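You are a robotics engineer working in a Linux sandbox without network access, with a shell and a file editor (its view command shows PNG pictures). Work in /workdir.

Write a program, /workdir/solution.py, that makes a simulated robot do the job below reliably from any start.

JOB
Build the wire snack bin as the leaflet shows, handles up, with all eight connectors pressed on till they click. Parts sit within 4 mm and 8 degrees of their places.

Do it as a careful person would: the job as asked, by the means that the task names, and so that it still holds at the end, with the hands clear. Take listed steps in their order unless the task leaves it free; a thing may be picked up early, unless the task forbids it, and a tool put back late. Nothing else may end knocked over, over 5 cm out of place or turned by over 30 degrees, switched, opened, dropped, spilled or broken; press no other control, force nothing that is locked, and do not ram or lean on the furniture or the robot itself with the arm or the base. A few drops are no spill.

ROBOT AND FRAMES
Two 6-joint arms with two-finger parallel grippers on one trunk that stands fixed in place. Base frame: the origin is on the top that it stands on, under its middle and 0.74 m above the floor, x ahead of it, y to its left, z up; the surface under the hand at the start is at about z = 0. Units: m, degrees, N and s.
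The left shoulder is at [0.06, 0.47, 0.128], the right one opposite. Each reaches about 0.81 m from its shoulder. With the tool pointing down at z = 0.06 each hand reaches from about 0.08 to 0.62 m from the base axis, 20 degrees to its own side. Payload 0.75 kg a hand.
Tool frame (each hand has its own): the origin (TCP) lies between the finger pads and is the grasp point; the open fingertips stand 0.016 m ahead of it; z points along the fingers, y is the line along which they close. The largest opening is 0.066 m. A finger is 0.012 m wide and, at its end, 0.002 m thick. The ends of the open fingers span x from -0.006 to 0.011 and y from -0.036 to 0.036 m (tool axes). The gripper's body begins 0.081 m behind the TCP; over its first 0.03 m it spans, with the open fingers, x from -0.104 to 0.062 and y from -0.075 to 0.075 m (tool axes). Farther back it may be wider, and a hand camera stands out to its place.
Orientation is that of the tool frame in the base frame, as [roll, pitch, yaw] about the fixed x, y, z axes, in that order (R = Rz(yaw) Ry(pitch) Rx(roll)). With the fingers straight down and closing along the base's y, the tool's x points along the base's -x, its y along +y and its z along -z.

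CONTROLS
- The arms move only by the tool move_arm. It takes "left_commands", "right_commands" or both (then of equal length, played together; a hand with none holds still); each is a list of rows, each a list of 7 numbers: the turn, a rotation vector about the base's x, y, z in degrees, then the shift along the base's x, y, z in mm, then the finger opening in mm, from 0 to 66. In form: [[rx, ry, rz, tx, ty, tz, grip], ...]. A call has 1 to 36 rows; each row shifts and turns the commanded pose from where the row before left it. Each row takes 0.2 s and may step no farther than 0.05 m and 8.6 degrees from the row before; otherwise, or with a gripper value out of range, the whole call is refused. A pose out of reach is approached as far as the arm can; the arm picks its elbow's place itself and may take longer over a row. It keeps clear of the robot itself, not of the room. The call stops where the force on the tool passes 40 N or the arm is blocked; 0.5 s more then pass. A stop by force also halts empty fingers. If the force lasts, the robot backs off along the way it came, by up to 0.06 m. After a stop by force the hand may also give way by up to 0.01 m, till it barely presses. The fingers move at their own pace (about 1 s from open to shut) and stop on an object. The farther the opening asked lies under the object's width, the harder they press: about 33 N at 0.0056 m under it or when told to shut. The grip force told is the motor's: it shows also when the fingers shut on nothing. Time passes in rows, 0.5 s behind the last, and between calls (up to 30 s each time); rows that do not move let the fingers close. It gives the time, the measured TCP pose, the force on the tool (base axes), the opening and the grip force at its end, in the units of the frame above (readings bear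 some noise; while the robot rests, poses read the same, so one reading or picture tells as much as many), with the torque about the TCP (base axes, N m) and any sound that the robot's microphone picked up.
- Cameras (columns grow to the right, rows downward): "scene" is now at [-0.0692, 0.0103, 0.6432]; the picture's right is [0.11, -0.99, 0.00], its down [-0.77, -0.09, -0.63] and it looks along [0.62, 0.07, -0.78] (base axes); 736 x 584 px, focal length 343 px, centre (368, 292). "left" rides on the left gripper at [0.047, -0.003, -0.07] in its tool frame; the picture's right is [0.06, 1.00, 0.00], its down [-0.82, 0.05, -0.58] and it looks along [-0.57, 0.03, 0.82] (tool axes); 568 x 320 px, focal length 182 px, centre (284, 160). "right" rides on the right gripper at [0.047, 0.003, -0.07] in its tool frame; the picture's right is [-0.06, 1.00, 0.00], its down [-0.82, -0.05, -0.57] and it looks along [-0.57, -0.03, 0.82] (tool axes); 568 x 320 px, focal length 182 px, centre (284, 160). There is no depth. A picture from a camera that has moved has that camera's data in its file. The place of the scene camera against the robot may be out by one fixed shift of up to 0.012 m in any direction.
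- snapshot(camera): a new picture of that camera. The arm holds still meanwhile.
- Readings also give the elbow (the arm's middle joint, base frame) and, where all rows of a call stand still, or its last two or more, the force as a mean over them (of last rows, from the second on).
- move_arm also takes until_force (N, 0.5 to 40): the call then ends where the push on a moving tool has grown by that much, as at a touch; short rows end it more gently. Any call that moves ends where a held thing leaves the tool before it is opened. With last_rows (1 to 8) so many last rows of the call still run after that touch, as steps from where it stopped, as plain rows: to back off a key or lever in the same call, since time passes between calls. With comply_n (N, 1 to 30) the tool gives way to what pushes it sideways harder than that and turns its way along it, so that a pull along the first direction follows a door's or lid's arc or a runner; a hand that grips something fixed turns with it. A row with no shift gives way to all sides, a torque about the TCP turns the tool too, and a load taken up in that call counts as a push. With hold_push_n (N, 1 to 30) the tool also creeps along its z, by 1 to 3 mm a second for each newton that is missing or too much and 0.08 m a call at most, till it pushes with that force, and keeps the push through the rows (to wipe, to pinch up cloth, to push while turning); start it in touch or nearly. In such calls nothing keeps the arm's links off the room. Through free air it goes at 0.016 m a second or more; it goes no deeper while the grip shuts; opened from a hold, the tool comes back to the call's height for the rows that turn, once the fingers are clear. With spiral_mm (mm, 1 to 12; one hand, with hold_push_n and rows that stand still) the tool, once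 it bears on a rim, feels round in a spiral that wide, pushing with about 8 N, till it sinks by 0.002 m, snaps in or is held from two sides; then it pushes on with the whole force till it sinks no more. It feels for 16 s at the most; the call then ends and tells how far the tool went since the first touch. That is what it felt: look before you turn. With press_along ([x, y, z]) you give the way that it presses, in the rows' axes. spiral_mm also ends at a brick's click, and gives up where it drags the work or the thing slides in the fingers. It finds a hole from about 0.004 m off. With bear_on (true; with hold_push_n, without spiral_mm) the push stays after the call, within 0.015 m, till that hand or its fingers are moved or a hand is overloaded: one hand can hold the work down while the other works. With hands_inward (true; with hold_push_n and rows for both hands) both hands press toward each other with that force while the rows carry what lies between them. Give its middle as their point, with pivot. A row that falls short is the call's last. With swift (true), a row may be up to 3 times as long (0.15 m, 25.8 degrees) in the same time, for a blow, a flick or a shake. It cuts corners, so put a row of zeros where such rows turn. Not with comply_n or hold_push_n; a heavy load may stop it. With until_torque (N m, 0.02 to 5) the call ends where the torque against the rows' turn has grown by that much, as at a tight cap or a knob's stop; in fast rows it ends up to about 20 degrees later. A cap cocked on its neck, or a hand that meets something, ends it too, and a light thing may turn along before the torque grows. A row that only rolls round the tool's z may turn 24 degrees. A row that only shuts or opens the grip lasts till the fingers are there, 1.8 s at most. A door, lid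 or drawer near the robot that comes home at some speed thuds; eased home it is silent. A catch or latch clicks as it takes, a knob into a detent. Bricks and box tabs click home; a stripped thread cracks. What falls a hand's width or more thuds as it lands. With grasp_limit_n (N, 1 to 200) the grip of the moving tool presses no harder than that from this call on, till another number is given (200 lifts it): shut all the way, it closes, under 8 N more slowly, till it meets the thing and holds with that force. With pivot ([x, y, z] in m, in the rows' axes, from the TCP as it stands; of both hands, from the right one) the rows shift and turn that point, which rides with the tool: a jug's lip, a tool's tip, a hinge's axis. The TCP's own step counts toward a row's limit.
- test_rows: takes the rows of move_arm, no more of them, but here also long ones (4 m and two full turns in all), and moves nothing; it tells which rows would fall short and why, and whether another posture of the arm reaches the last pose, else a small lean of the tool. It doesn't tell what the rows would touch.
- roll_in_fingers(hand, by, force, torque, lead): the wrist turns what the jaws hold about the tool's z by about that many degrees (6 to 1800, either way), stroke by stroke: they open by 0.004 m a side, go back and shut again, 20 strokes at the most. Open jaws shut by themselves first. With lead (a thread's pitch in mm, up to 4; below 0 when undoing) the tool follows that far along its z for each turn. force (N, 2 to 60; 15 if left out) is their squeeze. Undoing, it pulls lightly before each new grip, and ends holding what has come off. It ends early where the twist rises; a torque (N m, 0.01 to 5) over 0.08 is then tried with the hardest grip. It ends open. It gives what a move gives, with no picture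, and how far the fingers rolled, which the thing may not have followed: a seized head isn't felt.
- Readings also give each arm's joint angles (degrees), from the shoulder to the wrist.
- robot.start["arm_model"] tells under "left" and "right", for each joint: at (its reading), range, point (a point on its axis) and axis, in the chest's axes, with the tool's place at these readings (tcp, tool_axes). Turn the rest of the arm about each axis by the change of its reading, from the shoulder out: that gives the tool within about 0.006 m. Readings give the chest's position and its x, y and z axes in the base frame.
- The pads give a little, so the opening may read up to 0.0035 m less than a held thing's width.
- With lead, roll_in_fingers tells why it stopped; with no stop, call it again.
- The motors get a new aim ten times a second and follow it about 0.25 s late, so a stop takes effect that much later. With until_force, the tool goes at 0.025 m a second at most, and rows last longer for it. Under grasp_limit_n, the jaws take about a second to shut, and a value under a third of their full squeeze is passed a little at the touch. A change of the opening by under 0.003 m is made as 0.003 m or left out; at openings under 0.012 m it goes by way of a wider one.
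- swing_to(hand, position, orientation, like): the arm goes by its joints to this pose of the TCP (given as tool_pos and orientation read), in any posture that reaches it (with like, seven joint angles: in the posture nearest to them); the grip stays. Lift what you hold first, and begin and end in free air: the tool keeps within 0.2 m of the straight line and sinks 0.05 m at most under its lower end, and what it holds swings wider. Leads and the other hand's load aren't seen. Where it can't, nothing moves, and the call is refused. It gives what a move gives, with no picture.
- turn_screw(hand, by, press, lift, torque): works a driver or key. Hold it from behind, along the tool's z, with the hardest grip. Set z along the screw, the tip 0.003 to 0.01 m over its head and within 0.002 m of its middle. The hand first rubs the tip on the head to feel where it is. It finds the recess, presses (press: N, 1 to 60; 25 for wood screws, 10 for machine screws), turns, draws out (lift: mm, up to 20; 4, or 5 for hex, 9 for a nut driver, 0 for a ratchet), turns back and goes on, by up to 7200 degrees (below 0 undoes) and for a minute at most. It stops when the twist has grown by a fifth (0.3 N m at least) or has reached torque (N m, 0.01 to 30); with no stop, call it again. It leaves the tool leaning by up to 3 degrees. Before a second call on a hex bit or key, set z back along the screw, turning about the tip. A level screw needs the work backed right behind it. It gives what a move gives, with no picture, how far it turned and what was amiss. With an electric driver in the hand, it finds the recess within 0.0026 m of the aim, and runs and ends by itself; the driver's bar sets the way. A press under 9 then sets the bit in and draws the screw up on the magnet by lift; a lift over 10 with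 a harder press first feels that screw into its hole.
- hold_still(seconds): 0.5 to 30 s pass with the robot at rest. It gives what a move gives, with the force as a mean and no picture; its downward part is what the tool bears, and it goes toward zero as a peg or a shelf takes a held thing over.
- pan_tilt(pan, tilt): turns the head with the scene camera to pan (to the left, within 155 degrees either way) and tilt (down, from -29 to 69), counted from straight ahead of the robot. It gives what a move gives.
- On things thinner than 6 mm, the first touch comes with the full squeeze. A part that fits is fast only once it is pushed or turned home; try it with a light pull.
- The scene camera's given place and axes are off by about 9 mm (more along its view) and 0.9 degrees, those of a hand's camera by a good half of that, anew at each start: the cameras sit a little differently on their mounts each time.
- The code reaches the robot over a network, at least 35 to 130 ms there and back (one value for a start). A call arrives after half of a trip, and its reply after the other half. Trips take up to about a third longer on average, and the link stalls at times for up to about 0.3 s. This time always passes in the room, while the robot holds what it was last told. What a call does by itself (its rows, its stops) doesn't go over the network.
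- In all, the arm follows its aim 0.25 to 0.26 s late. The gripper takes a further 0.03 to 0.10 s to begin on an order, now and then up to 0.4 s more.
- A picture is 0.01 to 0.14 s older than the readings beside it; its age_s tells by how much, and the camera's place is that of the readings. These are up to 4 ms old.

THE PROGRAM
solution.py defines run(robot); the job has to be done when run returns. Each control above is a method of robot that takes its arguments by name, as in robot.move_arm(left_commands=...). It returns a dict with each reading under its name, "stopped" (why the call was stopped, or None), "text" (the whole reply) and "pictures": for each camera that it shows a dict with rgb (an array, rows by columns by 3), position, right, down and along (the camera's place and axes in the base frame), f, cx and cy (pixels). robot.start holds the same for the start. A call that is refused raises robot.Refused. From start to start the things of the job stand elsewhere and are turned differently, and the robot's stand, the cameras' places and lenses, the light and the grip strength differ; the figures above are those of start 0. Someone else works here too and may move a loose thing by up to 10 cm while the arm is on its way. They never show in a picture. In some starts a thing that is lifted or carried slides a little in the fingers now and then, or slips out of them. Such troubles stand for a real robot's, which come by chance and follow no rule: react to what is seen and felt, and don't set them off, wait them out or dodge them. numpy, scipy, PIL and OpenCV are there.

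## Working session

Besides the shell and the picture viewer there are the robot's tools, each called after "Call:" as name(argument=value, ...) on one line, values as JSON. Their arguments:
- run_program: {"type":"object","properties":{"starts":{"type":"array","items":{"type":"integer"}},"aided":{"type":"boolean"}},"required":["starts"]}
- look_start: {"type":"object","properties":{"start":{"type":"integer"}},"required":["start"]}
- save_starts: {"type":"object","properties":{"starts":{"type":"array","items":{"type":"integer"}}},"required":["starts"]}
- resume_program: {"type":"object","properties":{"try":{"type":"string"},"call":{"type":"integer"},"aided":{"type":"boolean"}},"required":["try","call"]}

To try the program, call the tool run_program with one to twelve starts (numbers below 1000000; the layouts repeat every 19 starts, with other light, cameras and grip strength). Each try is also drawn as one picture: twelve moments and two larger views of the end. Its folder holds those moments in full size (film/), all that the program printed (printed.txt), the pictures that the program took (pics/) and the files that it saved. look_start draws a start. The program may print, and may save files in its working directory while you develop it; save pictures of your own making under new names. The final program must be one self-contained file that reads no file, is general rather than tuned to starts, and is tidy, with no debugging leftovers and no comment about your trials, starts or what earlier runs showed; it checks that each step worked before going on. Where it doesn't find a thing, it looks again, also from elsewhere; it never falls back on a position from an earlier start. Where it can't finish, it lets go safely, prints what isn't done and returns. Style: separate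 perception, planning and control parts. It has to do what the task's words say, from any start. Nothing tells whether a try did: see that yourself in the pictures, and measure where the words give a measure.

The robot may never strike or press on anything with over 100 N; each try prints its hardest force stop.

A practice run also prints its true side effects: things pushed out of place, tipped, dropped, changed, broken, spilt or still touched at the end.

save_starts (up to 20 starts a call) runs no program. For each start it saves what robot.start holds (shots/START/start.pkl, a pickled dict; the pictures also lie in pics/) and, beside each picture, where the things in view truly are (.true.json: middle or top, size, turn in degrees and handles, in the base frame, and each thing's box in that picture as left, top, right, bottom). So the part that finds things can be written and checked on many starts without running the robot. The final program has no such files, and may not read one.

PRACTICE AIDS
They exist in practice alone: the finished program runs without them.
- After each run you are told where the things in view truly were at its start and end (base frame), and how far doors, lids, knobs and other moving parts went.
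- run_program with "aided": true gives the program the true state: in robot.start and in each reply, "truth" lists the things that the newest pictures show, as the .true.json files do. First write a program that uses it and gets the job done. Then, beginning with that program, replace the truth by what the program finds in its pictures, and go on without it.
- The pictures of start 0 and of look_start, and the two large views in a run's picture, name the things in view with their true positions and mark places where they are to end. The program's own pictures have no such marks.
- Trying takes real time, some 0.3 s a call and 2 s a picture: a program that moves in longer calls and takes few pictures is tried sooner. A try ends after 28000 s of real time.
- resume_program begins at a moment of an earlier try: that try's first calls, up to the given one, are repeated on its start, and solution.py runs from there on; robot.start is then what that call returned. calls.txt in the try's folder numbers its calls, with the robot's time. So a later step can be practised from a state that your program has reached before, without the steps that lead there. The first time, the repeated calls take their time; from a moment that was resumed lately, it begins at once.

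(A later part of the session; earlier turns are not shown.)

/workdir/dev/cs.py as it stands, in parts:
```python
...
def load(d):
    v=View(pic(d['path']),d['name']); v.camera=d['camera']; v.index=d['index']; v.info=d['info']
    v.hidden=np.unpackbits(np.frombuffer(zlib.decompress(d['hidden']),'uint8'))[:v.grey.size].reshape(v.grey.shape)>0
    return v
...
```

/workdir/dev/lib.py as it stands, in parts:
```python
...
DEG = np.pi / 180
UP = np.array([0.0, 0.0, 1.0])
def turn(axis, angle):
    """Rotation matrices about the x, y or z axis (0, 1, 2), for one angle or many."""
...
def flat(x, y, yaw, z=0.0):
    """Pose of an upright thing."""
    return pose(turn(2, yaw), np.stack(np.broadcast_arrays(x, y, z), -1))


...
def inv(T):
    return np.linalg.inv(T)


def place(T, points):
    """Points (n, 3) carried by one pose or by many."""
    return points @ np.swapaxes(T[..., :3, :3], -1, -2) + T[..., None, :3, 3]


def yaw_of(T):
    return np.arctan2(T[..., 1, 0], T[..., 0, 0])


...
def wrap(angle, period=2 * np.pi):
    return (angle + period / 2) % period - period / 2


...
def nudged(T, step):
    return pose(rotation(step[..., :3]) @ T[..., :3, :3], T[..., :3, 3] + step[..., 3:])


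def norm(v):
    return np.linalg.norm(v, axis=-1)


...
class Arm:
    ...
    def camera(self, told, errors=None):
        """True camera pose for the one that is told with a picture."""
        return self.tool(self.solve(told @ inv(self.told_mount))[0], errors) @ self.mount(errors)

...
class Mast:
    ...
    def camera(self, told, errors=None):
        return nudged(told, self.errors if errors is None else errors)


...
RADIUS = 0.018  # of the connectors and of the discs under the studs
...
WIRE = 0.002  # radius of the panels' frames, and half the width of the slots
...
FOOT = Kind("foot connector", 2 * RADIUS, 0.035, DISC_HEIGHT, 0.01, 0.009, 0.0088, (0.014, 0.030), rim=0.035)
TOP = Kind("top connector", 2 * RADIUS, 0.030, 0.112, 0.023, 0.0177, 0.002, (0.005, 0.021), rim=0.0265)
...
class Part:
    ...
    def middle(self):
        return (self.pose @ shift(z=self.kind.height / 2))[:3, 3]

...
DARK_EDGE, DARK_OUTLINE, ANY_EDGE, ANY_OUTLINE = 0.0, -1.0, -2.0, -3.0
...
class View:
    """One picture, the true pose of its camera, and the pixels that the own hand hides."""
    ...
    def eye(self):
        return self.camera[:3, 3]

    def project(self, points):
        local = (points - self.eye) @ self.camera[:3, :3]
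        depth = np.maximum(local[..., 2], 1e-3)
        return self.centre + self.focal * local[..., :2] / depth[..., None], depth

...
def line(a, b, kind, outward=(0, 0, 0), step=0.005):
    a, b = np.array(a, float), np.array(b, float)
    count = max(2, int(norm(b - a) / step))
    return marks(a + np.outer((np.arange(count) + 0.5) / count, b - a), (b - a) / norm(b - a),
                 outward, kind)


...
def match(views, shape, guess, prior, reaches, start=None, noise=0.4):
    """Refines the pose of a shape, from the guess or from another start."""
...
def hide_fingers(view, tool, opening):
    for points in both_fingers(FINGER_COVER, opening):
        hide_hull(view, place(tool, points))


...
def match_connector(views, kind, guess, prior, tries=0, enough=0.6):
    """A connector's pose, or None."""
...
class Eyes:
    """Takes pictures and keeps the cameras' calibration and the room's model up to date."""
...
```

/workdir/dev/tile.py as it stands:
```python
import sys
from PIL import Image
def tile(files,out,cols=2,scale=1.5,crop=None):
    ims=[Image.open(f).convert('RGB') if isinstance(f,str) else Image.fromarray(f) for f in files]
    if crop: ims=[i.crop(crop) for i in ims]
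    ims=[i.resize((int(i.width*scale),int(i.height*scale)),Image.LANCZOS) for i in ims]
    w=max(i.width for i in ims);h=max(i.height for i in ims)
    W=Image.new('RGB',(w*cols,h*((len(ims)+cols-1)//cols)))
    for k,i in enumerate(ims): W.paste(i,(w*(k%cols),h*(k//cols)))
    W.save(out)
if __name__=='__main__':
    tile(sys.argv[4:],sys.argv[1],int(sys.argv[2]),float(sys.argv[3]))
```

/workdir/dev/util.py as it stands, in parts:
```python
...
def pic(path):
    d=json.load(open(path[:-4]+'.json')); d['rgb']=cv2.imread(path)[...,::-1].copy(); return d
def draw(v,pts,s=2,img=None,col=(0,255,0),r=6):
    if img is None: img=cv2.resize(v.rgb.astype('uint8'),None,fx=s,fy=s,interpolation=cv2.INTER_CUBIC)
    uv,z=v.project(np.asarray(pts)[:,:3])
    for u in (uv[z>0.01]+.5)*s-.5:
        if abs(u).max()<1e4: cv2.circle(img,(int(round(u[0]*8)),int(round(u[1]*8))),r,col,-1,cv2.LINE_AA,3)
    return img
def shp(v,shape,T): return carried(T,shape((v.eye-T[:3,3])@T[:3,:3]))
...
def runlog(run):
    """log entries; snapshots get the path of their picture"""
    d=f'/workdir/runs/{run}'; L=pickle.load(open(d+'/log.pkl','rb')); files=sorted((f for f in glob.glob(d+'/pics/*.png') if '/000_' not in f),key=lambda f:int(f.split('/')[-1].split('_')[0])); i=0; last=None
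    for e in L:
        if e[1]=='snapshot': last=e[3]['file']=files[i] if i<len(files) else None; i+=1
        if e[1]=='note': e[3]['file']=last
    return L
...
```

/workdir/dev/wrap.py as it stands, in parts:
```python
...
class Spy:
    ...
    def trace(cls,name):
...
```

```bash
cd /workdir; cat > dev/t_yaw.py <<'E'
from util import *
import re,os,lib
def cases():
    if os.path.exists('/tmp/yaw.pkl'): return pickle.load(open('/tmp/yaw.pkl','rb'))
    C=[]
    for d in sorted(glob.glob('/workdir/runs/01[67]_*')+glob.glob('/workdir/runs/02[0-9]_*')):
        run=d.split('/')[-1]
        if run=='017_start63': continue
        L=runlog(run); sn=[e for e in L if e[1]=='snapshot']; V={e[2]:e[3] for e in L if e[1]=='view'}
        M={}
        for e in L:
            if e[1]=='match': M[e[2]]=e[3]['pose']
        for l in open(d+'/trace.txt'):
            m=re.match(r' *(\d+) sight_connector left#(\d+) True',l)
            if m:
                idx=int(m[2]); T=M[idx]; cs=[t for t in sn[idx-1][3].get('truth',[]) if 'connector' in t['name'] and 'tray' not in t['name']]
                if not cs: continue
                c=min(cs,key=lambda t:norm(t['centre'][:2]-T[:2,3]))
                C.append((run,idx,sn[idx-1][3]['file'],V[idx],'foot' in c['name'],flat(*T[:2,3],c['yaw']*DEG,T[2,3]),T))
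    pickle.dump(C,open('/tmp/yaw.pkl','wb')); return C
def mk(f,info):
    v=View(pic(f),'left'); v.camera=info['camera']; hide_fingers(v,v.camera@inv(info['mount']['left']),info['width']['left']); return v
if __name__=='__main__':
    R=[]; ims=[]; rng=np.random.default_rng(0)
    for run,idx,f,info,foot,T,was in cases():
        v=mk(f,info); kind=FOOT if foot else TOP
        r=match_connector([v],kind,nudged(T,np.r_[0,0,rng.normal()*5*DEG,rng.normal(size=2)*.0015,0]),Eyes.STANDING,20)
        e=wrap(yaw_of(r.pose)-yaw_of(T),np.pi/2)/DEG if r else np.nan; s=place(inv(T),v.eye[None])[0]
        R.append((foot,e))
        if not abs(e)<4:
            print(run[:3],run[-2:],idx,kind.name[:4],'err %.0f was %.0f'%(e,wrap(yaw_of(was)-yaw_of(T),np.pi/2)/DEG),'azimuth %.0f'%(wrap(np.arctan2(s[1],s[0]),np.pi/2)/DEG),r and round(r.share,2))
            uv,z=v.project(Part(kind,T).middle[None]); u,w=uv[0].astype(int)
            im=draw(v,shp(v,partial(connector_shape,kind),r.pose if r else T),3,r=5); im=np.pad((255*(im/255)**.6).astype('uint8'),((180,180),(180,180),(0,0)))[3*w:3*w+360,3*u:3*u+360]; ims.append(im)
    R=np.array(R,float)
    for k in 1,0: e=R[R[:,0]==k,1]; print(k,len(e),np.nanpercentile(abs(e),[50,90,95,100]))
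    if ims: tile(ims[:12],'/tmp/o.png',4,1)
E
dev/py dev/t_yaw.py
```

```text
016 57 118 top  err nan was -0 azimuth 45 None
017 68 20 foot err -12 was -12 azimuth -9 0.83
017 68 22 foot err -12 was 3 azimuth -10 0.84
020 63 20 foot err -11 was -11 azimuth 3 0.79
020 63 22 foot err 12 was -13 azimuth -4 0.84
020 63 38 foot err 13 was -13 azimuth 1 0.81
020 63 40 foot err -12 was -12 azimuth 2 0.81
020 63 49 foot err -13 was -13 azimuth -1 0.81
020 82 20 foot err 11 was 3 azimuth -5 0.79
020 87 21 foot err -12 was -12 azimuth -8 0.87
020 87 23 foot err -12 was -12 azimuth -7 0.84
020 87 35 foot err -12 was -12 azimuth -7 0.84
020 87 44 foot err -12 was 11 azimuth -8 0.82
020 87 46 foot err -12 was -12 azimuth -7 0.88
020 87 56 foot err -12 was -12 azimuth -7 0.82
020 87 58 foot err 12 was 12 azimuth -4 0.81
1 163 [ 1.15  3.   12.13 12.92]
0 138 [0.45 1.03 1.26 2.54]
```

View /tmp/o.png

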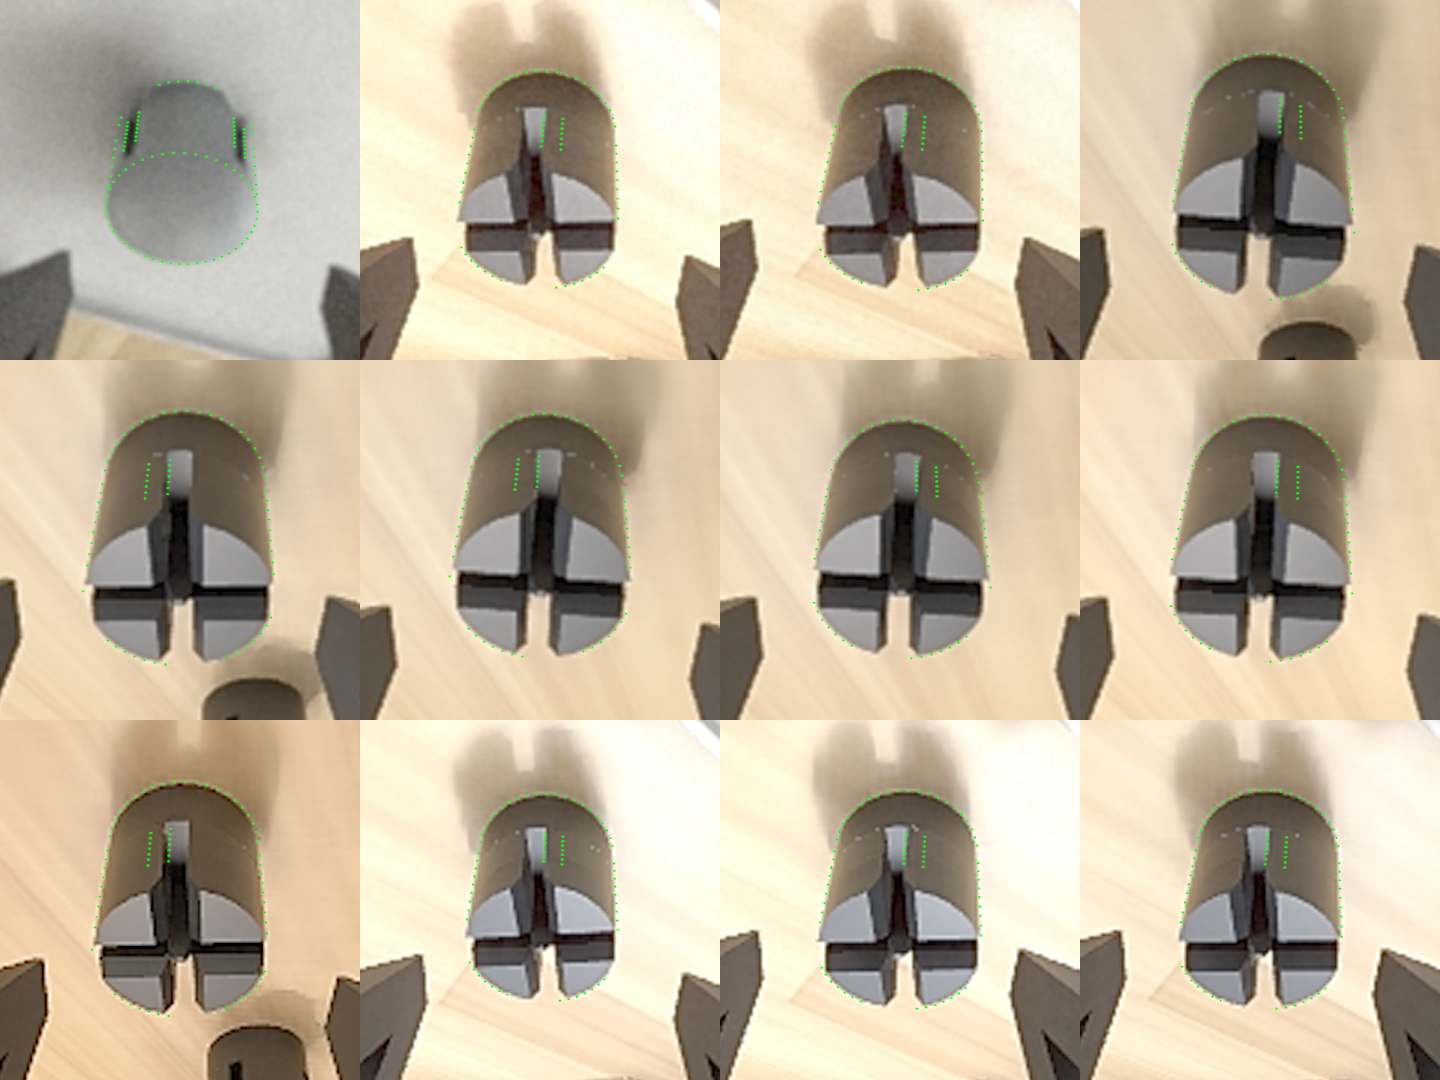

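```bash
cd /workdir; cat dev/t_held2.py | head -40; cat > /tmp/b5.py <<'E'
from t_yaw import *
def variant(edge,flare,fedge):
    def slot_edges(kind, eye):
        model = [np.zeros((0, 10))]
        for angle, way in product(np.arange(4) * np.pi / 2, (-1, 1)):
            out, round_it, _ = turn(2, angle + way * WIRE / RADIUS).T
            sight = eye - RADIUS * out - np.mean(kind.slots) * UP
            if sight @ out > max(0.25 * norm(sight[:2]), 0.12 * norm(sight)):
                a, b = (RADIUS * out + z * UP for z in np.add(kind.slots, [0.002, -0.002]))
                model.append(line(a, b, edge if kind is FOOT else ANY_EDGE, way * round_it, 0.0015))
            if flare and kind is FOOT and eye[2] - kind.rim > 0.3 * norm(eye):
                a, b = np.array([[0.008, way * flare, kind.rim], [0.0165, way * flare, kind.rim]]) @ turn(2, angle).T
                model.append(line(a, b, fedge, way * turn(2, angle)[:, 1], 0.002))
        return np.vstack(model)
    return slot_edges
if __name__=='__main__':
  C=[c for c in cases() if c[4]]; V=[mk(c[2],c[3]) for c in C]
  for args in (ANY_EDGE,0,0),(DARK_EDGE,.0044,DARK_EDGE),(ANY_EDGE,.0044,DARK_EDGE),(ANY_EDGE,.0044,ANY_EDGE),(ANY_EDGE,.0048,DARK_EDGE):
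    lib.slot_edges=variant(*args); R=[]; rng=np.random.default_rng(0)
    for v,c in zip(V,C):
        T=c[5]; r=match_connector([v],FOOT,nudged(T,np.r_[0,0,rng.normal()*5*DEG,rng.normal(size=2)*.0015,0]),Eyes.STANDING,4)
        R.append((abs(wrap(yaw_of(r.pose)-yaw_of(T),np.pi/2))/DEG,r.share) if r else (np.nan,np.nan))
    R=np.array(R); print(args,np.isnan(R[:,0]).sum(),np.nanpercentile(R[:,0],[50,90,95,100]),np.nanpercentile(R[:,1],[0,5,50]))
E
timeout 570 dev/py /tmp/b5.py
```

```text
from util import *
import re,os,lib
def cases():
    if os.path.exists('/tmp/held.pkl'): return pickle.load(open('/tmp/held.pkl','rb'))
    C=[]
    for d in sorted(glob.glob('/workdir/runs/01[567]_*')):
        run=d.split('/')[-1]
        if run=='017_start63': continue
        L=runlog(run); sn=[e for e in L if e[1]=='snapshot']
        for l in open(d+'/trace.txt'):
            m=re.match(r' *(\d+) sight_held_connector left#(\d+)',l)
            if not m: continue
            idx=int(m[2]); info=[e[3] for e in L if e[1]=='view' and e[2]==idx][-1]; truth=sn[idx-1][3]['truth']+sn[idx-2][3]['truth']
            name,held=info['load']['left']; B=info['tool']['left']@held
            fl=[t for t in truth if 'floor' in t['name']]; cs=[t for t in truth if name in t['name']]
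            if not fl or not cs: continue
            F=flat(*fl[0]['centre'][:2],fl[0]['yaw']*DEG)
            if abs(wrap(yaw_of(F)-yaw_of(info['floor'])))>np.pi/2: F=F@flat(0,0,np.pi)
            X=info['floor']@inv(F); c=min(cs,key=lambda t:norm(place(X,np.array([t['centre']]))[0]-B[:3,3]))
            C.append((run,idx,sn[idx-1][3]['file'],info,place(X,np.array([c['centre']]))[0],c['yaw']*DEG+yaw_of(X)))
    pickle.dump(C,open('/tmp/held.pkl','wb')); return C
class H: pass
R=[]; SL=float(sys.argv[1]) if len(sys.argv)>1 else 0
for run,idx,f,info,p,yaw in cases():
    v=View(pic(f),'left'); v.camera=info['camera']; hide_fingers(v,v.camera@inv(info['mount']['left']),info['width']['left'])
    name,held=info['load']['left']; kind=FOOT if 'foot' in name else TOP
    if run=='017_start80' and idx in(37,39,41) or run=='016_start59' and idx in(94,97,100) or run=='016_start61' and idx==42: continue
    held=inv(info['tool']['left'])@shift(z=SL/1000)@info['tool']['left']@held
    h=H(); h.load=Part(kind,held.copy()); h.arm=H(); h.arm.mount=lambda:info['mount']['left']; e=H(); e.hands={'left':h}
    ok=Eyes.sight_held_connector(e,v); tool=v.camera@inv(info['mount']['left']); T=tool@h.load.pose
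    err=(place(T,np.array([[0,0,kind.height/2]]))[0]-p)*1000; ye=wrap(yaw_of(T)-yaw,np.pi/2)/DEG; tilt=180-lean_of(tool)/DEG
    R.append((kind is FOOT,ok,tilt,*err,ye))
    if norm(err[:2])>3.3 or abs(err[2])>2.5 or not ok or abs(ye)>3: print(run[-2:],idx,name[:3],ok,'tilt %.0f'%tilt,err.round(1),'yaw %.1f'%ye,'moved',g6(held,h.load.pose).round(1))
R=np.array(R,float)
for n,s in (('foot',(R[:,0]==1)&(R[:,2]<45)),('foot steep',(R[:,0]==1)&(R[:,2]>=45)),('top',R[:,0]==0)): print(n,s.sum(),R[s,1].mean(),np.sqrt((R[s,3:]**2).mean(0)).round(2))
(-2.0, 0, 0) 0 [ 0.47  1.1   1.49 13.98] [0.74 0.78 0.92]
(0.0, 0.0044, 0.0) 6 [1.07 2.34 2.87 3.16] [0.6  0.62 0.7 ]
(-2.0, 0.0044, 0.0) 3 [0.52 1.13 1.44 2.03] [0.61 0.65 0.73]
(-2.0, 0.0044, -2.0) 0 [0.45 0.98 1.3  1.74] [0.66 0.74 0.85]
(-2.0, 0.0048, 0.0) 0 [0.39 0.88 1.03 1.55] [0.65 0.73 0.82]
```

```bash
cd /workdir; ls src dev; wc -l src/*
```

```text
## 23:10 Dec 30
Rewrote 70_job.py (build/next_seat/bring_in/clear_hands/put_back, run()). Tight layouts: bin is turned by a wall (plan_drag/drag_grip). dev/expd.py = plain run with trace (checkpoint at each next_seat). Old src in src_bak_010.
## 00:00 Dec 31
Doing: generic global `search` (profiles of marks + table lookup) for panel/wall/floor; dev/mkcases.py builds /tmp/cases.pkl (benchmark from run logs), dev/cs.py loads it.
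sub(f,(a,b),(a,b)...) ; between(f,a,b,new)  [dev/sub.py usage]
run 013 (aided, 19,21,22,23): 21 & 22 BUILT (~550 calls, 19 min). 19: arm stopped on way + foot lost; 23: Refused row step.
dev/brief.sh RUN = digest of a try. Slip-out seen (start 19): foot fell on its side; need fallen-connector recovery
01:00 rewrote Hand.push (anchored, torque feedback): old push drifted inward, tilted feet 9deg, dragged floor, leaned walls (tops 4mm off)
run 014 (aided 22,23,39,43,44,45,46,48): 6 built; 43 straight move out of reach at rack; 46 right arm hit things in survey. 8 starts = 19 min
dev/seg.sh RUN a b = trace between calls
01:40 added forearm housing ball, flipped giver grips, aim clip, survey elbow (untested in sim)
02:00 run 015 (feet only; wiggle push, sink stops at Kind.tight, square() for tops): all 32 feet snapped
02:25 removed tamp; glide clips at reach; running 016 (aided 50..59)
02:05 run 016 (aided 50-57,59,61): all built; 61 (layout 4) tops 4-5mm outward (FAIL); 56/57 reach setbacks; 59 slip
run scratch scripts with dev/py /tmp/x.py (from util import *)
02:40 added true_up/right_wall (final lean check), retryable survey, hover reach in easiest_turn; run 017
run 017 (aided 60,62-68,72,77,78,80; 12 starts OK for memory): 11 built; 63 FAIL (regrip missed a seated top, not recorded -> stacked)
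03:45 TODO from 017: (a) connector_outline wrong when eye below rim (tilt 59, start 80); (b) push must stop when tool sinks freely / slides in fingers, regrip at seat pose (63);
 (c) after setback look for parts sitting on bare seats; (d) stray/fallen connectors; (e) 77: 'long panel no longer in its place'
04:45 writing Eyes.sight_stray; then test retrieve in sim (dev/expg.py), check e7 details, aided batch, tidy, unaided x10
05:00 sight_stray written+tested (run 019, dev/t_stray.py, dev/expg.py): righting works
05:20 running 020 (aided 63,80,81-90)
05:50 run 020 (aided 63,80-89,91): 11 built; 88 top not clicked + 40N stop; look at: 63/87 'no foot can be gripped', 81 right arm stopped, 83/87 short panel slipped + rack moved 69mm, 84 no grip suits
dev:
base.py
bench.py
brief.sh
build.sh
calib1.py
calib2.py
calib3.py
crops.py
cs.py
exp1.py
expa.py
expb.py
expc.py
expd.py
expf.py
expg.py
ident.py
kin.py
lib.py
mkcases.py
py
rig.py
rooms.py
seg.sh
sub.py
t_calls.py
t_fing.py
t_floor.py
t_held.py
t_held2.py
t_heldc.py
t_loose.py
t_plan.py
t_press.py
t_push.py
t_rack.py
t_seated.py
t_sink.py
t_site.py
t_stray.py
t_tops.py
t_truth.py
t_unsnapped.py
t_wall.py
t_why.py
t_yaw.py
tile.py
util.py
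vis.py
wrap.py

src:
00_head.py
10_geometry.py
20_arm.py
25_parts.py
30_vision.py
32_fingers.py
33_plan.py
34_floor.py
36_connectors.py
37_panels.py
40_calibration.py
45_eyes.py
50_planning.py
60_control.py
70_job.py
    13 src/00_head.py
   122 src/10_geometry.py
   147 src/20_arm.py
   105 src/25_parts.py
   224 src/30_vision.py
    48 src/32_fingers.py
    45 src/33_plan.py
    52 src/34_floor.py
   115 src/36_connectors.py
    64 src/37_panels.py
    71 src/40_calibration.py
   190 src/45_eyes.py
   498 src/50_planning.py
   164 src/60_control.py
   573 src/70_job.py
  2431 total
```

```bash
cd /workdir; cat src/00_head.py src/10_geometry.py src/20_arm.py src/25_parts.py
```

```text
"""Builds the wire snack bin."""

from collections import Counter
from copy import copy
from dataclasses import dataclass
from functools import cache, partial
from itertools import product, takewhile

import cv2
import numpy as np
from scipy.optimize import nnls
from scipy.spatial.distance import cdist
from scipy.spatial.transform import Rotation
# ---------------------------------------------------------------------------
# Geometry (metres and radians; a pose is a 4 x 4 matrix in the base frame)
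# ---------------------------------------------------------------------------

DEG = np.pi / 180
UP = np.array([0.0, 0.0, 1.0])


def turn(axis, angle):
    """Rotation matrices about the x, y or z axis (0, 1, 2), for one angle or many."""
    angle = np.asarray(angle, float)
    i, j = (axis + 1) % 3, (axis + 2) % 3
    R = np.zeros(angle.shape + (3, 3))
    R[..., axis, axis] = 1
    R[..., i, i] = R[..., j, j] = np.cos(angle)
    R[..., j, i] = np.sin(angle)
    R[..., i, j] = -R[..., j, i]
    return R


def rotation(vector):
    return Rotation.from_rotvec(vector).as_matrix()


def rotvec(R):
    return Rotation.from_matrix(R).as_rotvec()


def pose(R=np.eye(3), t=(0, 0, 0)):
    R, t = np.asarray(R, float), np.asarray(t, float)
    T = np.zeros(np.broadcast_shapes(R.shape[:-2], t.shape[:-1]) + (4, 4))
    T[..., :3, :3], T[..., :3, 3], T[..., 3, 3] = R, t, 1
    return T


def flat(x, y, yaw, z=0.0):
    """Pose of an upright thing."""
    return pose(turn(2, yaw), np.stack(np.broadcast_arrays(x, y, z), -1))


def shift(x=0.0, y=0.0, z=0.0):
    return pose(t=(x, y, z))


def inv(T):
    return np.linalg.inv(T)


def place(T, points):
    """Points (n, 3) carried by one pose or by many."""
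    return points @ np.swapaxes(T[..., :3, :3], -1, -2) + T[..., None, :3, 3]


def yaw_of(T):
    return np.arctan2(T[..., 1, 0], T[..., 0, 0])


def lean_of(T):
    return np.arccos(np.clip(T[..., 2, 2], -1, 1))


def levelled(T, z=0.0):
    return flat(T[0, 3], T[1, 3], yaw_of(T), z)


def wrap(angle, period=2 * np.pi):
    return (angle + period / 2) % period - period / 2


def gap(A, B):
    """Turn (about its own origin) and shift that take pose A to pose B."""
    return np.concatenate([rotvec(B[..., :3, :3] @ np.swapaxes(A[..., :3, :3], -1, -2)),
                           B[..., :3, 3] - A[..., :3, 3]], -1)


def near(A, B, degrees, millimetres):
    way = gap(A, B)
    return norm(way[:3]) < degrees * DEG and norm(way[3:]) < millimetres / 1000


def nudged(T, step):
    return pose(rotation(step[..., :3]) @ T[..., :3, :3], T[..., :3, 3] + step[..., 3:])


def norm(v):
    return np.linalg.norm(v, axis=-1)


def grid(*axes):
    """All combinations of the values, one row each."""
    return np.stack(np.meshgrid(*axes, indexing="ij"), -1).reshape(-1, len(axes))


def span(reach, step):
    return np.arange(-reach, reach + step / 2, step)


def leeway(turns, shifts, axes=np.eye(3)):
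    """Information matrix of a pose that may be off by so many degrees and mm along the axes."""
    blocks = np.kron(np.eye(2), axes)
    spread = np.r_[np.ones(3) * turns * DEG, np.ones(3) * shifts / 1000]
    return blocks @ np.diag(spread ** -2.0) @ blocks.T


def about(information, lever):
    """An information matrix that holds for a point at `lever` from a pose, for the pose itself."""
    carry = np.eye(6)
    carry[3:, :3] = np.cross(lever, np.eye(3))
    return carry.T @ information @ carry


def scatter(T, information, count):
    """The pose, and others that are as far from it as its leeway makes likely."""
    steps = np.random.default_rng(0).multivariate_normal(np.zeros(6), inv(information), count)
    return [T, *(nudged(T, step) for step in steps)]


def pointing(heading, tilt):
    """Tool axes with the fingers down, tipped by `tilt` toward `heading`; the camera is below."""
    return turn(2, heading) @ turn(1, np.pi - np.asarray(tilt))


class Arm:
    """Kinematics of one arm: as the motors read it, and as it truly is after calibration."""

    # joint offsets (6), give under gravity (2), tilt (2) and shift (3) of its foot,
    # turn (3) and shift (3) of its camera: how large each may be
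    SPREAD = np.r_[np.array([1.0, 1.0, 1.0, 3.0, 2.5, 2.0]) * DEG, [0.08 * DEG] * 2,
                   [0.5 * DEG] * 2, [0.004] * 3, [0.7 * DEG] * 3, [0.005] * 3]
    WEIGHTS = np.array([8.0, 5.0, 3.5, 6.0])  # N: upper arm, two halves of the forearm, hand
    LIVE = [0, 1, 3, 4, 5, 6]  # the readings list a joint that this arm lacks

    def __init__(self, start, side):
        model = start["arm_model"][side]
        points = np.array(model["point"])[self.LIVE] + start["chest position"]
        self.side = side
        self.housing = 0.03 if side == "right" else -0.03  # of the wrist's motor, beside the forearm
        self.shoulder = points[1]
        up = np.sign(model["axis"][0][2])
        self.signs = np.array([up, 1, 1, up, 1, up])
        self.limits = np.sort(np.array(model["range"])[self.LIVE] * self.signs[:, None]) * DEG
        at = np.array(model["at"])[self.LIVE] * self.signs * DEG
        upper = (points[2] - points[1]) @ turn(2, at[0]) @ turn(1, at[1])
        self.upper = np.round(upper, 2) * [1, 0, 1]
        self.fore = round(norm(points[4] - points[2]), 2)
        self.hand = round(norm(np.array(model["tcp"]) + start["chest position"] - points[4]), 2)
        self.told_mount = inv(self.read_tool(start)) @ camera_pose(start["pictures"][side])
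        self.mount_count = 1
        self.errors = np.zeros(len(self.SPREAD))

    def read_tool(self, reply):
        angles = reply[self.side + "_orientation"]
        return pose(Rotation.from_euler("xyz", angles, degrees=True).as_matrix(),
                    reply[self.side + "_tool_pos"])

    def read_joints(self, reply):
        """The rounded joint readings, refined by the reading of the tool's pose."""
        q = np.array(reply[self.side + "_joint angles"])[self.LIVE] * self.signs * DEG
        T = self.chain(q)[0]
        slope = self.jacobian(q, T[:3, 3])
        weighed = slope.T @ leeway(0.06, 0.2)
        return q + np.linalg.solve(weighed @ slope + np.eye(6) / (0.03 * DEG) ** 2,
                                   weighed @ gap(T, self.read_tool(reply)))

    def chain(self, q):
        """Ideal tool pose, and a point on and the axis of each joint."""
        q = np.asarray(q)
        waist = turn(2, q[..., 0])
        fore = waist @ turn(1, q[..., 1] + q[..., 2])
        rolled = fore @ turn(2, q[..., 3])
        R = rolled @ turn(1, q[..., 4]) @ turn(2, q[..., 5])
        elbow = self.shoulder + waist @ turn(1, q[..., 1]) @ self.upper
        wrist = elbow + self.fore * fore[..., 2]
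        root = np.broadcast_to(self.shoulder, elbow.shape)
        points = np.stack([root, root, elbow, wrist, wrist, wrist], -2)
        axes = np.stack([waist[..., 2], waist[..., 1], waist[..., 1], fore[..., 2],
                         rolled[..., 1], R[..., 2]], -2)
        return pose(R, wrist + self.hand * R[..., 2]), points, axes

    def solve(self, T, near=None):
        """Ideal joint angles for tool poses, and by how much (rad) they stay inside the limits."""
        d = T[..., :3, 3] - self.hand * T[..., :3, 2] - self.shoulder
        a, b, far = norm(self.upper), self.fore, norm(d)
        crook = np.arctan2(self.upper[0], self.upper[2])
        cosine = (far ** 2 - a * a - b * b) / (2 * a * b)
        bend = np.arccos(np.clip(cosine, -1, 1))
        q0 = np.arctan2(d[..., 1], d[..., 0])
        q1 = (np.arctan2(norm(d[..., :2]), d[..., 2]) - crook
              - np.arctan2(b * np.sin(bend), a + b * np.cos(bend)))
        q2 = bend + crook
        W = np.swapaxes(turn(2, q0) @ turn(1, q1 + q2), -1, -2) @ T[..., :3, :3]
        q = np.stack([q0, q1, q2, np.arctan2(W[..., 1, 2], W[..., 0, 2]),
                      np.arccos(np.clip(W[..., 2, 2], -1, 1)),
                      np.arctan2(W[..., 2, 1], -W[..., 2, 0])], -1)
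        if near is not None:
            q = near + wrap(q - near)
        room = np.minimum(q - self.limits[:, 0], self.limits[:, 1] - q).min(-1)
        stretch = np.where(cosine > 1, 1 - cosine, bend) - 8 * DEG
        return q, np.minimum(room, np.minimum(stretch, q[..., 4] - 10 * DEG))

    def jacobian(self, q, point):
        """Turn and shift of a point that rides on the tool, for each joint (6 x 6)."""
        _, points, axes = self.chain(q)
        return np.c_[axes, np.cross(axes, point - points)].T

    def gravity(self, q):
        """Torque of the arm's own weight on its shoulder and elbow."""
        T, points, axes = self.chain(q)
        root, elbow, wrist = points[..., 1, :], points[..., 2, :], points[..., 3, :]
        centres = np.stack([0.3 * root + 0.7 * elbow, 0.7 * elbow + 0.3 * wrist,
                            0.2 * elbow + 0.8 * wrist, 0.55 * wrist + 0.45 * T[..., :3, 3]], -2)
        out = (centres * np.cross(axes[..., 1, :], UP)[..., None, :]).sum(-1)
        outs = (points[..., 1:3, :] * np.cross(axes[..., 1, :], UP)[..., None, :]).sum(-1)
        return np.stack([(out - outs[..., :1]) @ self.WEIGHTS,
                         (out - outs[..., 1:])[..., 1:] @ self.WEIGHTS[1:]], -1)

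    def _bent(self, q, errors):
        bent = np.zeros(np.shape(q)) + errors[:6]
        bent[..., 1:3] += errors[6:8] * (self.gravity(q) - [6.0, 3.0])
        return bent

    def _footing(self, errors):
        R = turn(0, errors[8]) @ turn(1, errors[9])
        return pose(R, self.shoulder - R @ self.shoulder + errors[10:13])

    def tool(self, q, errors=None):
        """True tool pose at these readings."""
        errors = self.errors if errors is None else errors
        return self._footing(errors) @ self.chain(q + self._bent(q, errors))[0]

    def mount(self, errors=None):
        """True camera pose in the tool frame."""
        return nudged(self.told_mount, (self.errors if errors is None else errors)[13:])

    def note_mount(self, tool, camera):
        """Averages the noise out of the told place of the camera on the hand."""
        self.mount_count += 1
        self.told_mount = nudged(self.told_mount,
                                 gap(self.told_mount, inv(tool) @ camera) / self.mount_count)

    def camera(self, told, errors=None):
        """True camera pose for the one that is told with a picture."""
        return self.tool(self.solve(told @ inv(self.told_mount))[0], errors) @ self.mount(errors)

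    def joints(self, T, near=None):
        """Readings that put the true tool at T, and their room to the limits."""
        q, room = self.solve(inv(self._footing(self.errors)) @ T, near)
        q = q - self._bent(q, self.errors)
        inside = np.minimum(q - self.limits[:, 0], self.limits[:, 1] - q).min(-1)
        return q, np.minimum(room, np.minimum(inside, q[..., 2] - 20 * DEG))


class Mast:
    """The scene camera, whose told pose is off by a fixed turn and shift."""

    SPREAD = np.r_[[0.7 * DEG] * 3, [0.008] * 3]

    def __init__(self):
        self.errors = np.zeros(6)

    def camera(self, told, errors=None):
        return nudged(told, self.errors if errors is None else errors)


def camera_pose(picture):
    axes = np.array([picture["right"], picture["down"], picture["along"]]).T
    return pose(Rotation.from_matrix(axes).as_matrix(), picture["position"])


# ---------------------------------------------------------------------------
# The kit and the hand (each part's frame lies in the middle of its underside)
# ---------------------------------------------------------------------------

STUDS = np.array([[0.11, 0.075, 0], [-0.11, 0.075, 0], [-0.11, -0.075, 0], [0.11, -0.075, 0]])
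RADIUS = 0.018  # of the connectors and of the discs under the studs
DISC_HEIGHT = 0.006
STUD_HEIGHT = 0.016
WIRE = 0.002  # radius of the panels' frames, and half the width of the slots
TRAY = (0.27, 0.21, 0.011)
TRAY_FLOOR = 0.004
LEAFLET = (0.193, 0.42, 0.265)  # its board rises from the +x edge of its plate and leans back
LEAFLET_LEAN = 30 * DEG


@dataclass(frozen=True)
class Kind:
    name: str
    length: float
    height: float
    seat: float  # how high its underside sits in the finished bin
    engaged: float  # how far above that it first meets the parts below it
    caught: float  # and how far at the most when it rests on them after it has gone in
    tight: float = -0.006  # and from where on it only goes in under a push
    slots: tuple = ()  # of a connector: the heights between which their sides run straight
    rim: float = 0.0  # of a connector: the height of its cylinder
    handle: float = 0.0  # of a panel: how far it rises above the top edge

    @property
    def opening(self):
        return 0.048 if self.slots else 0.03

    @property
    def backed(self):
        """In the tool frame: where the hand waits and looks before it grips such a part."""
        return shift(z=-0.045 if self.slots else -0.07)

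    @property
    def turns(self):
        """The turns that leave it looking the same."""
        return flat(0, 0, np.arange(0, 360, 90 if self.slots else 180) * DEG)


FOOT = Kind("foot connector", 2 * RADIUS, 0.035, DISC_HEIGHT, 0.01, 0.009, 0.0088, (0.014, 0.030), rim=0.035)
TOP = Kind("top connector", 2 * RADIUS, 0.030, 0.112, 0.023, 0.0177, 0.002, (0.005, 0.021), rim=0.0265)
LONG = Kind("long panel", 0.214, 0.115, 0.02, 0.021, 0.0045, handle=0.023)
SHORT = Kind("short panel", 0.144, 0.115, 0.02, 0.021, 0.0045)
# The leaflet's steps. Connector n sits over stud n; wall n runs from stud n to the next.
STEPS = (FOOT, (0, 1, 2, 3)), (LONG, (0, 2)), (SHORT, (1, 3)), (TOP, (0, 1, 2, 3))


def seat_of(kind, index):
    """A part's place in the frame of the floor panel. A wall's y axis points out of the bin."""
    if kind.slots:
        return shift(*STUDS[index, :2], kind.seat)
    middle = (STUDS[index] + STUDS[(index + 1) % 4]) / 2
    return flat(*middle[:2], index * np.pi / 2, kind.seat)


def resting(kind, spots, headings, tip):
    """Poses of a connector that rests at the spots, tipped by 0, 90 or 180 degrees toward the headings."""
    middles = spots + (RADIUS if tip == 90 else kind.height / 2) * UP
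    return pose(turn(2, headings) @ turn(1, tip * DEG), middles) @ shift(z=-kind.height / 2)


def inward(seat, by):
    """A seat moved toward the bin's long axis: the long walls have play, and only that way a stop."""
    return shift(y=-by * np.sign(seat[1, 3])) @ seat


@dataclass(eq=False)
class Part:
    kind: Kind
    pose: np.ndarray
    home: np.ndarray = None  # of a part in a hand: where it was taken from

    @property
    def middle(self):
        return (self.pose @ shift(z=self.kind.height / 2))[:3, 3]

    @property
    def tip(self):
        """Of a connector: 0 if it stands upright, 90 on its side, 180 on its head."""
        return 90 * round(lean_of(self.pose) / (90 * DEG))


WIDEST = 0.066
# Balls (x, y, z, radius) in the tool frame; a finger's y counts outward from its pad.
FINGER_BALLS = np.array([
    [-1, 1, 14, 2], [6, 1, 14, 2], [-3, 4, 4, 4], [8, 4, 4, 4], [-5, 7, -8, 7], [10, 7, -8, 7],
    [-7, 12, -24, 11], [13, 12, -24, 11], [-10, 15, -44, 14], [20, 15, -44, 14],
    [-6, 14, -64, 14], [16, 14, -64, 14]]) / 1000
BODY_BALLS = np.array(
    [[x, y, -88, 17] for x in (-6, 16) for y in (-62, -31, 0, 31, 62)]
    + [[52, 0, -82, 14], [-82, -8, -116, 26], [-82, 8, -116, 26], [-45, 0, -122, 22],
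       [0, 0, -120, 36], [0, 0, -160, 40], [0, 0, -200, 45]]) / 1000


def both_fingers(rows, opening):
    """Rows (x, y, z, ...) of one finger, set at this opening and mirrored for the other."""
    one = np.array(rows, float)
    one[:, 1] += opening / 2
    other = one.copy()
    other[:, 1] *= -1
    return one, other
```

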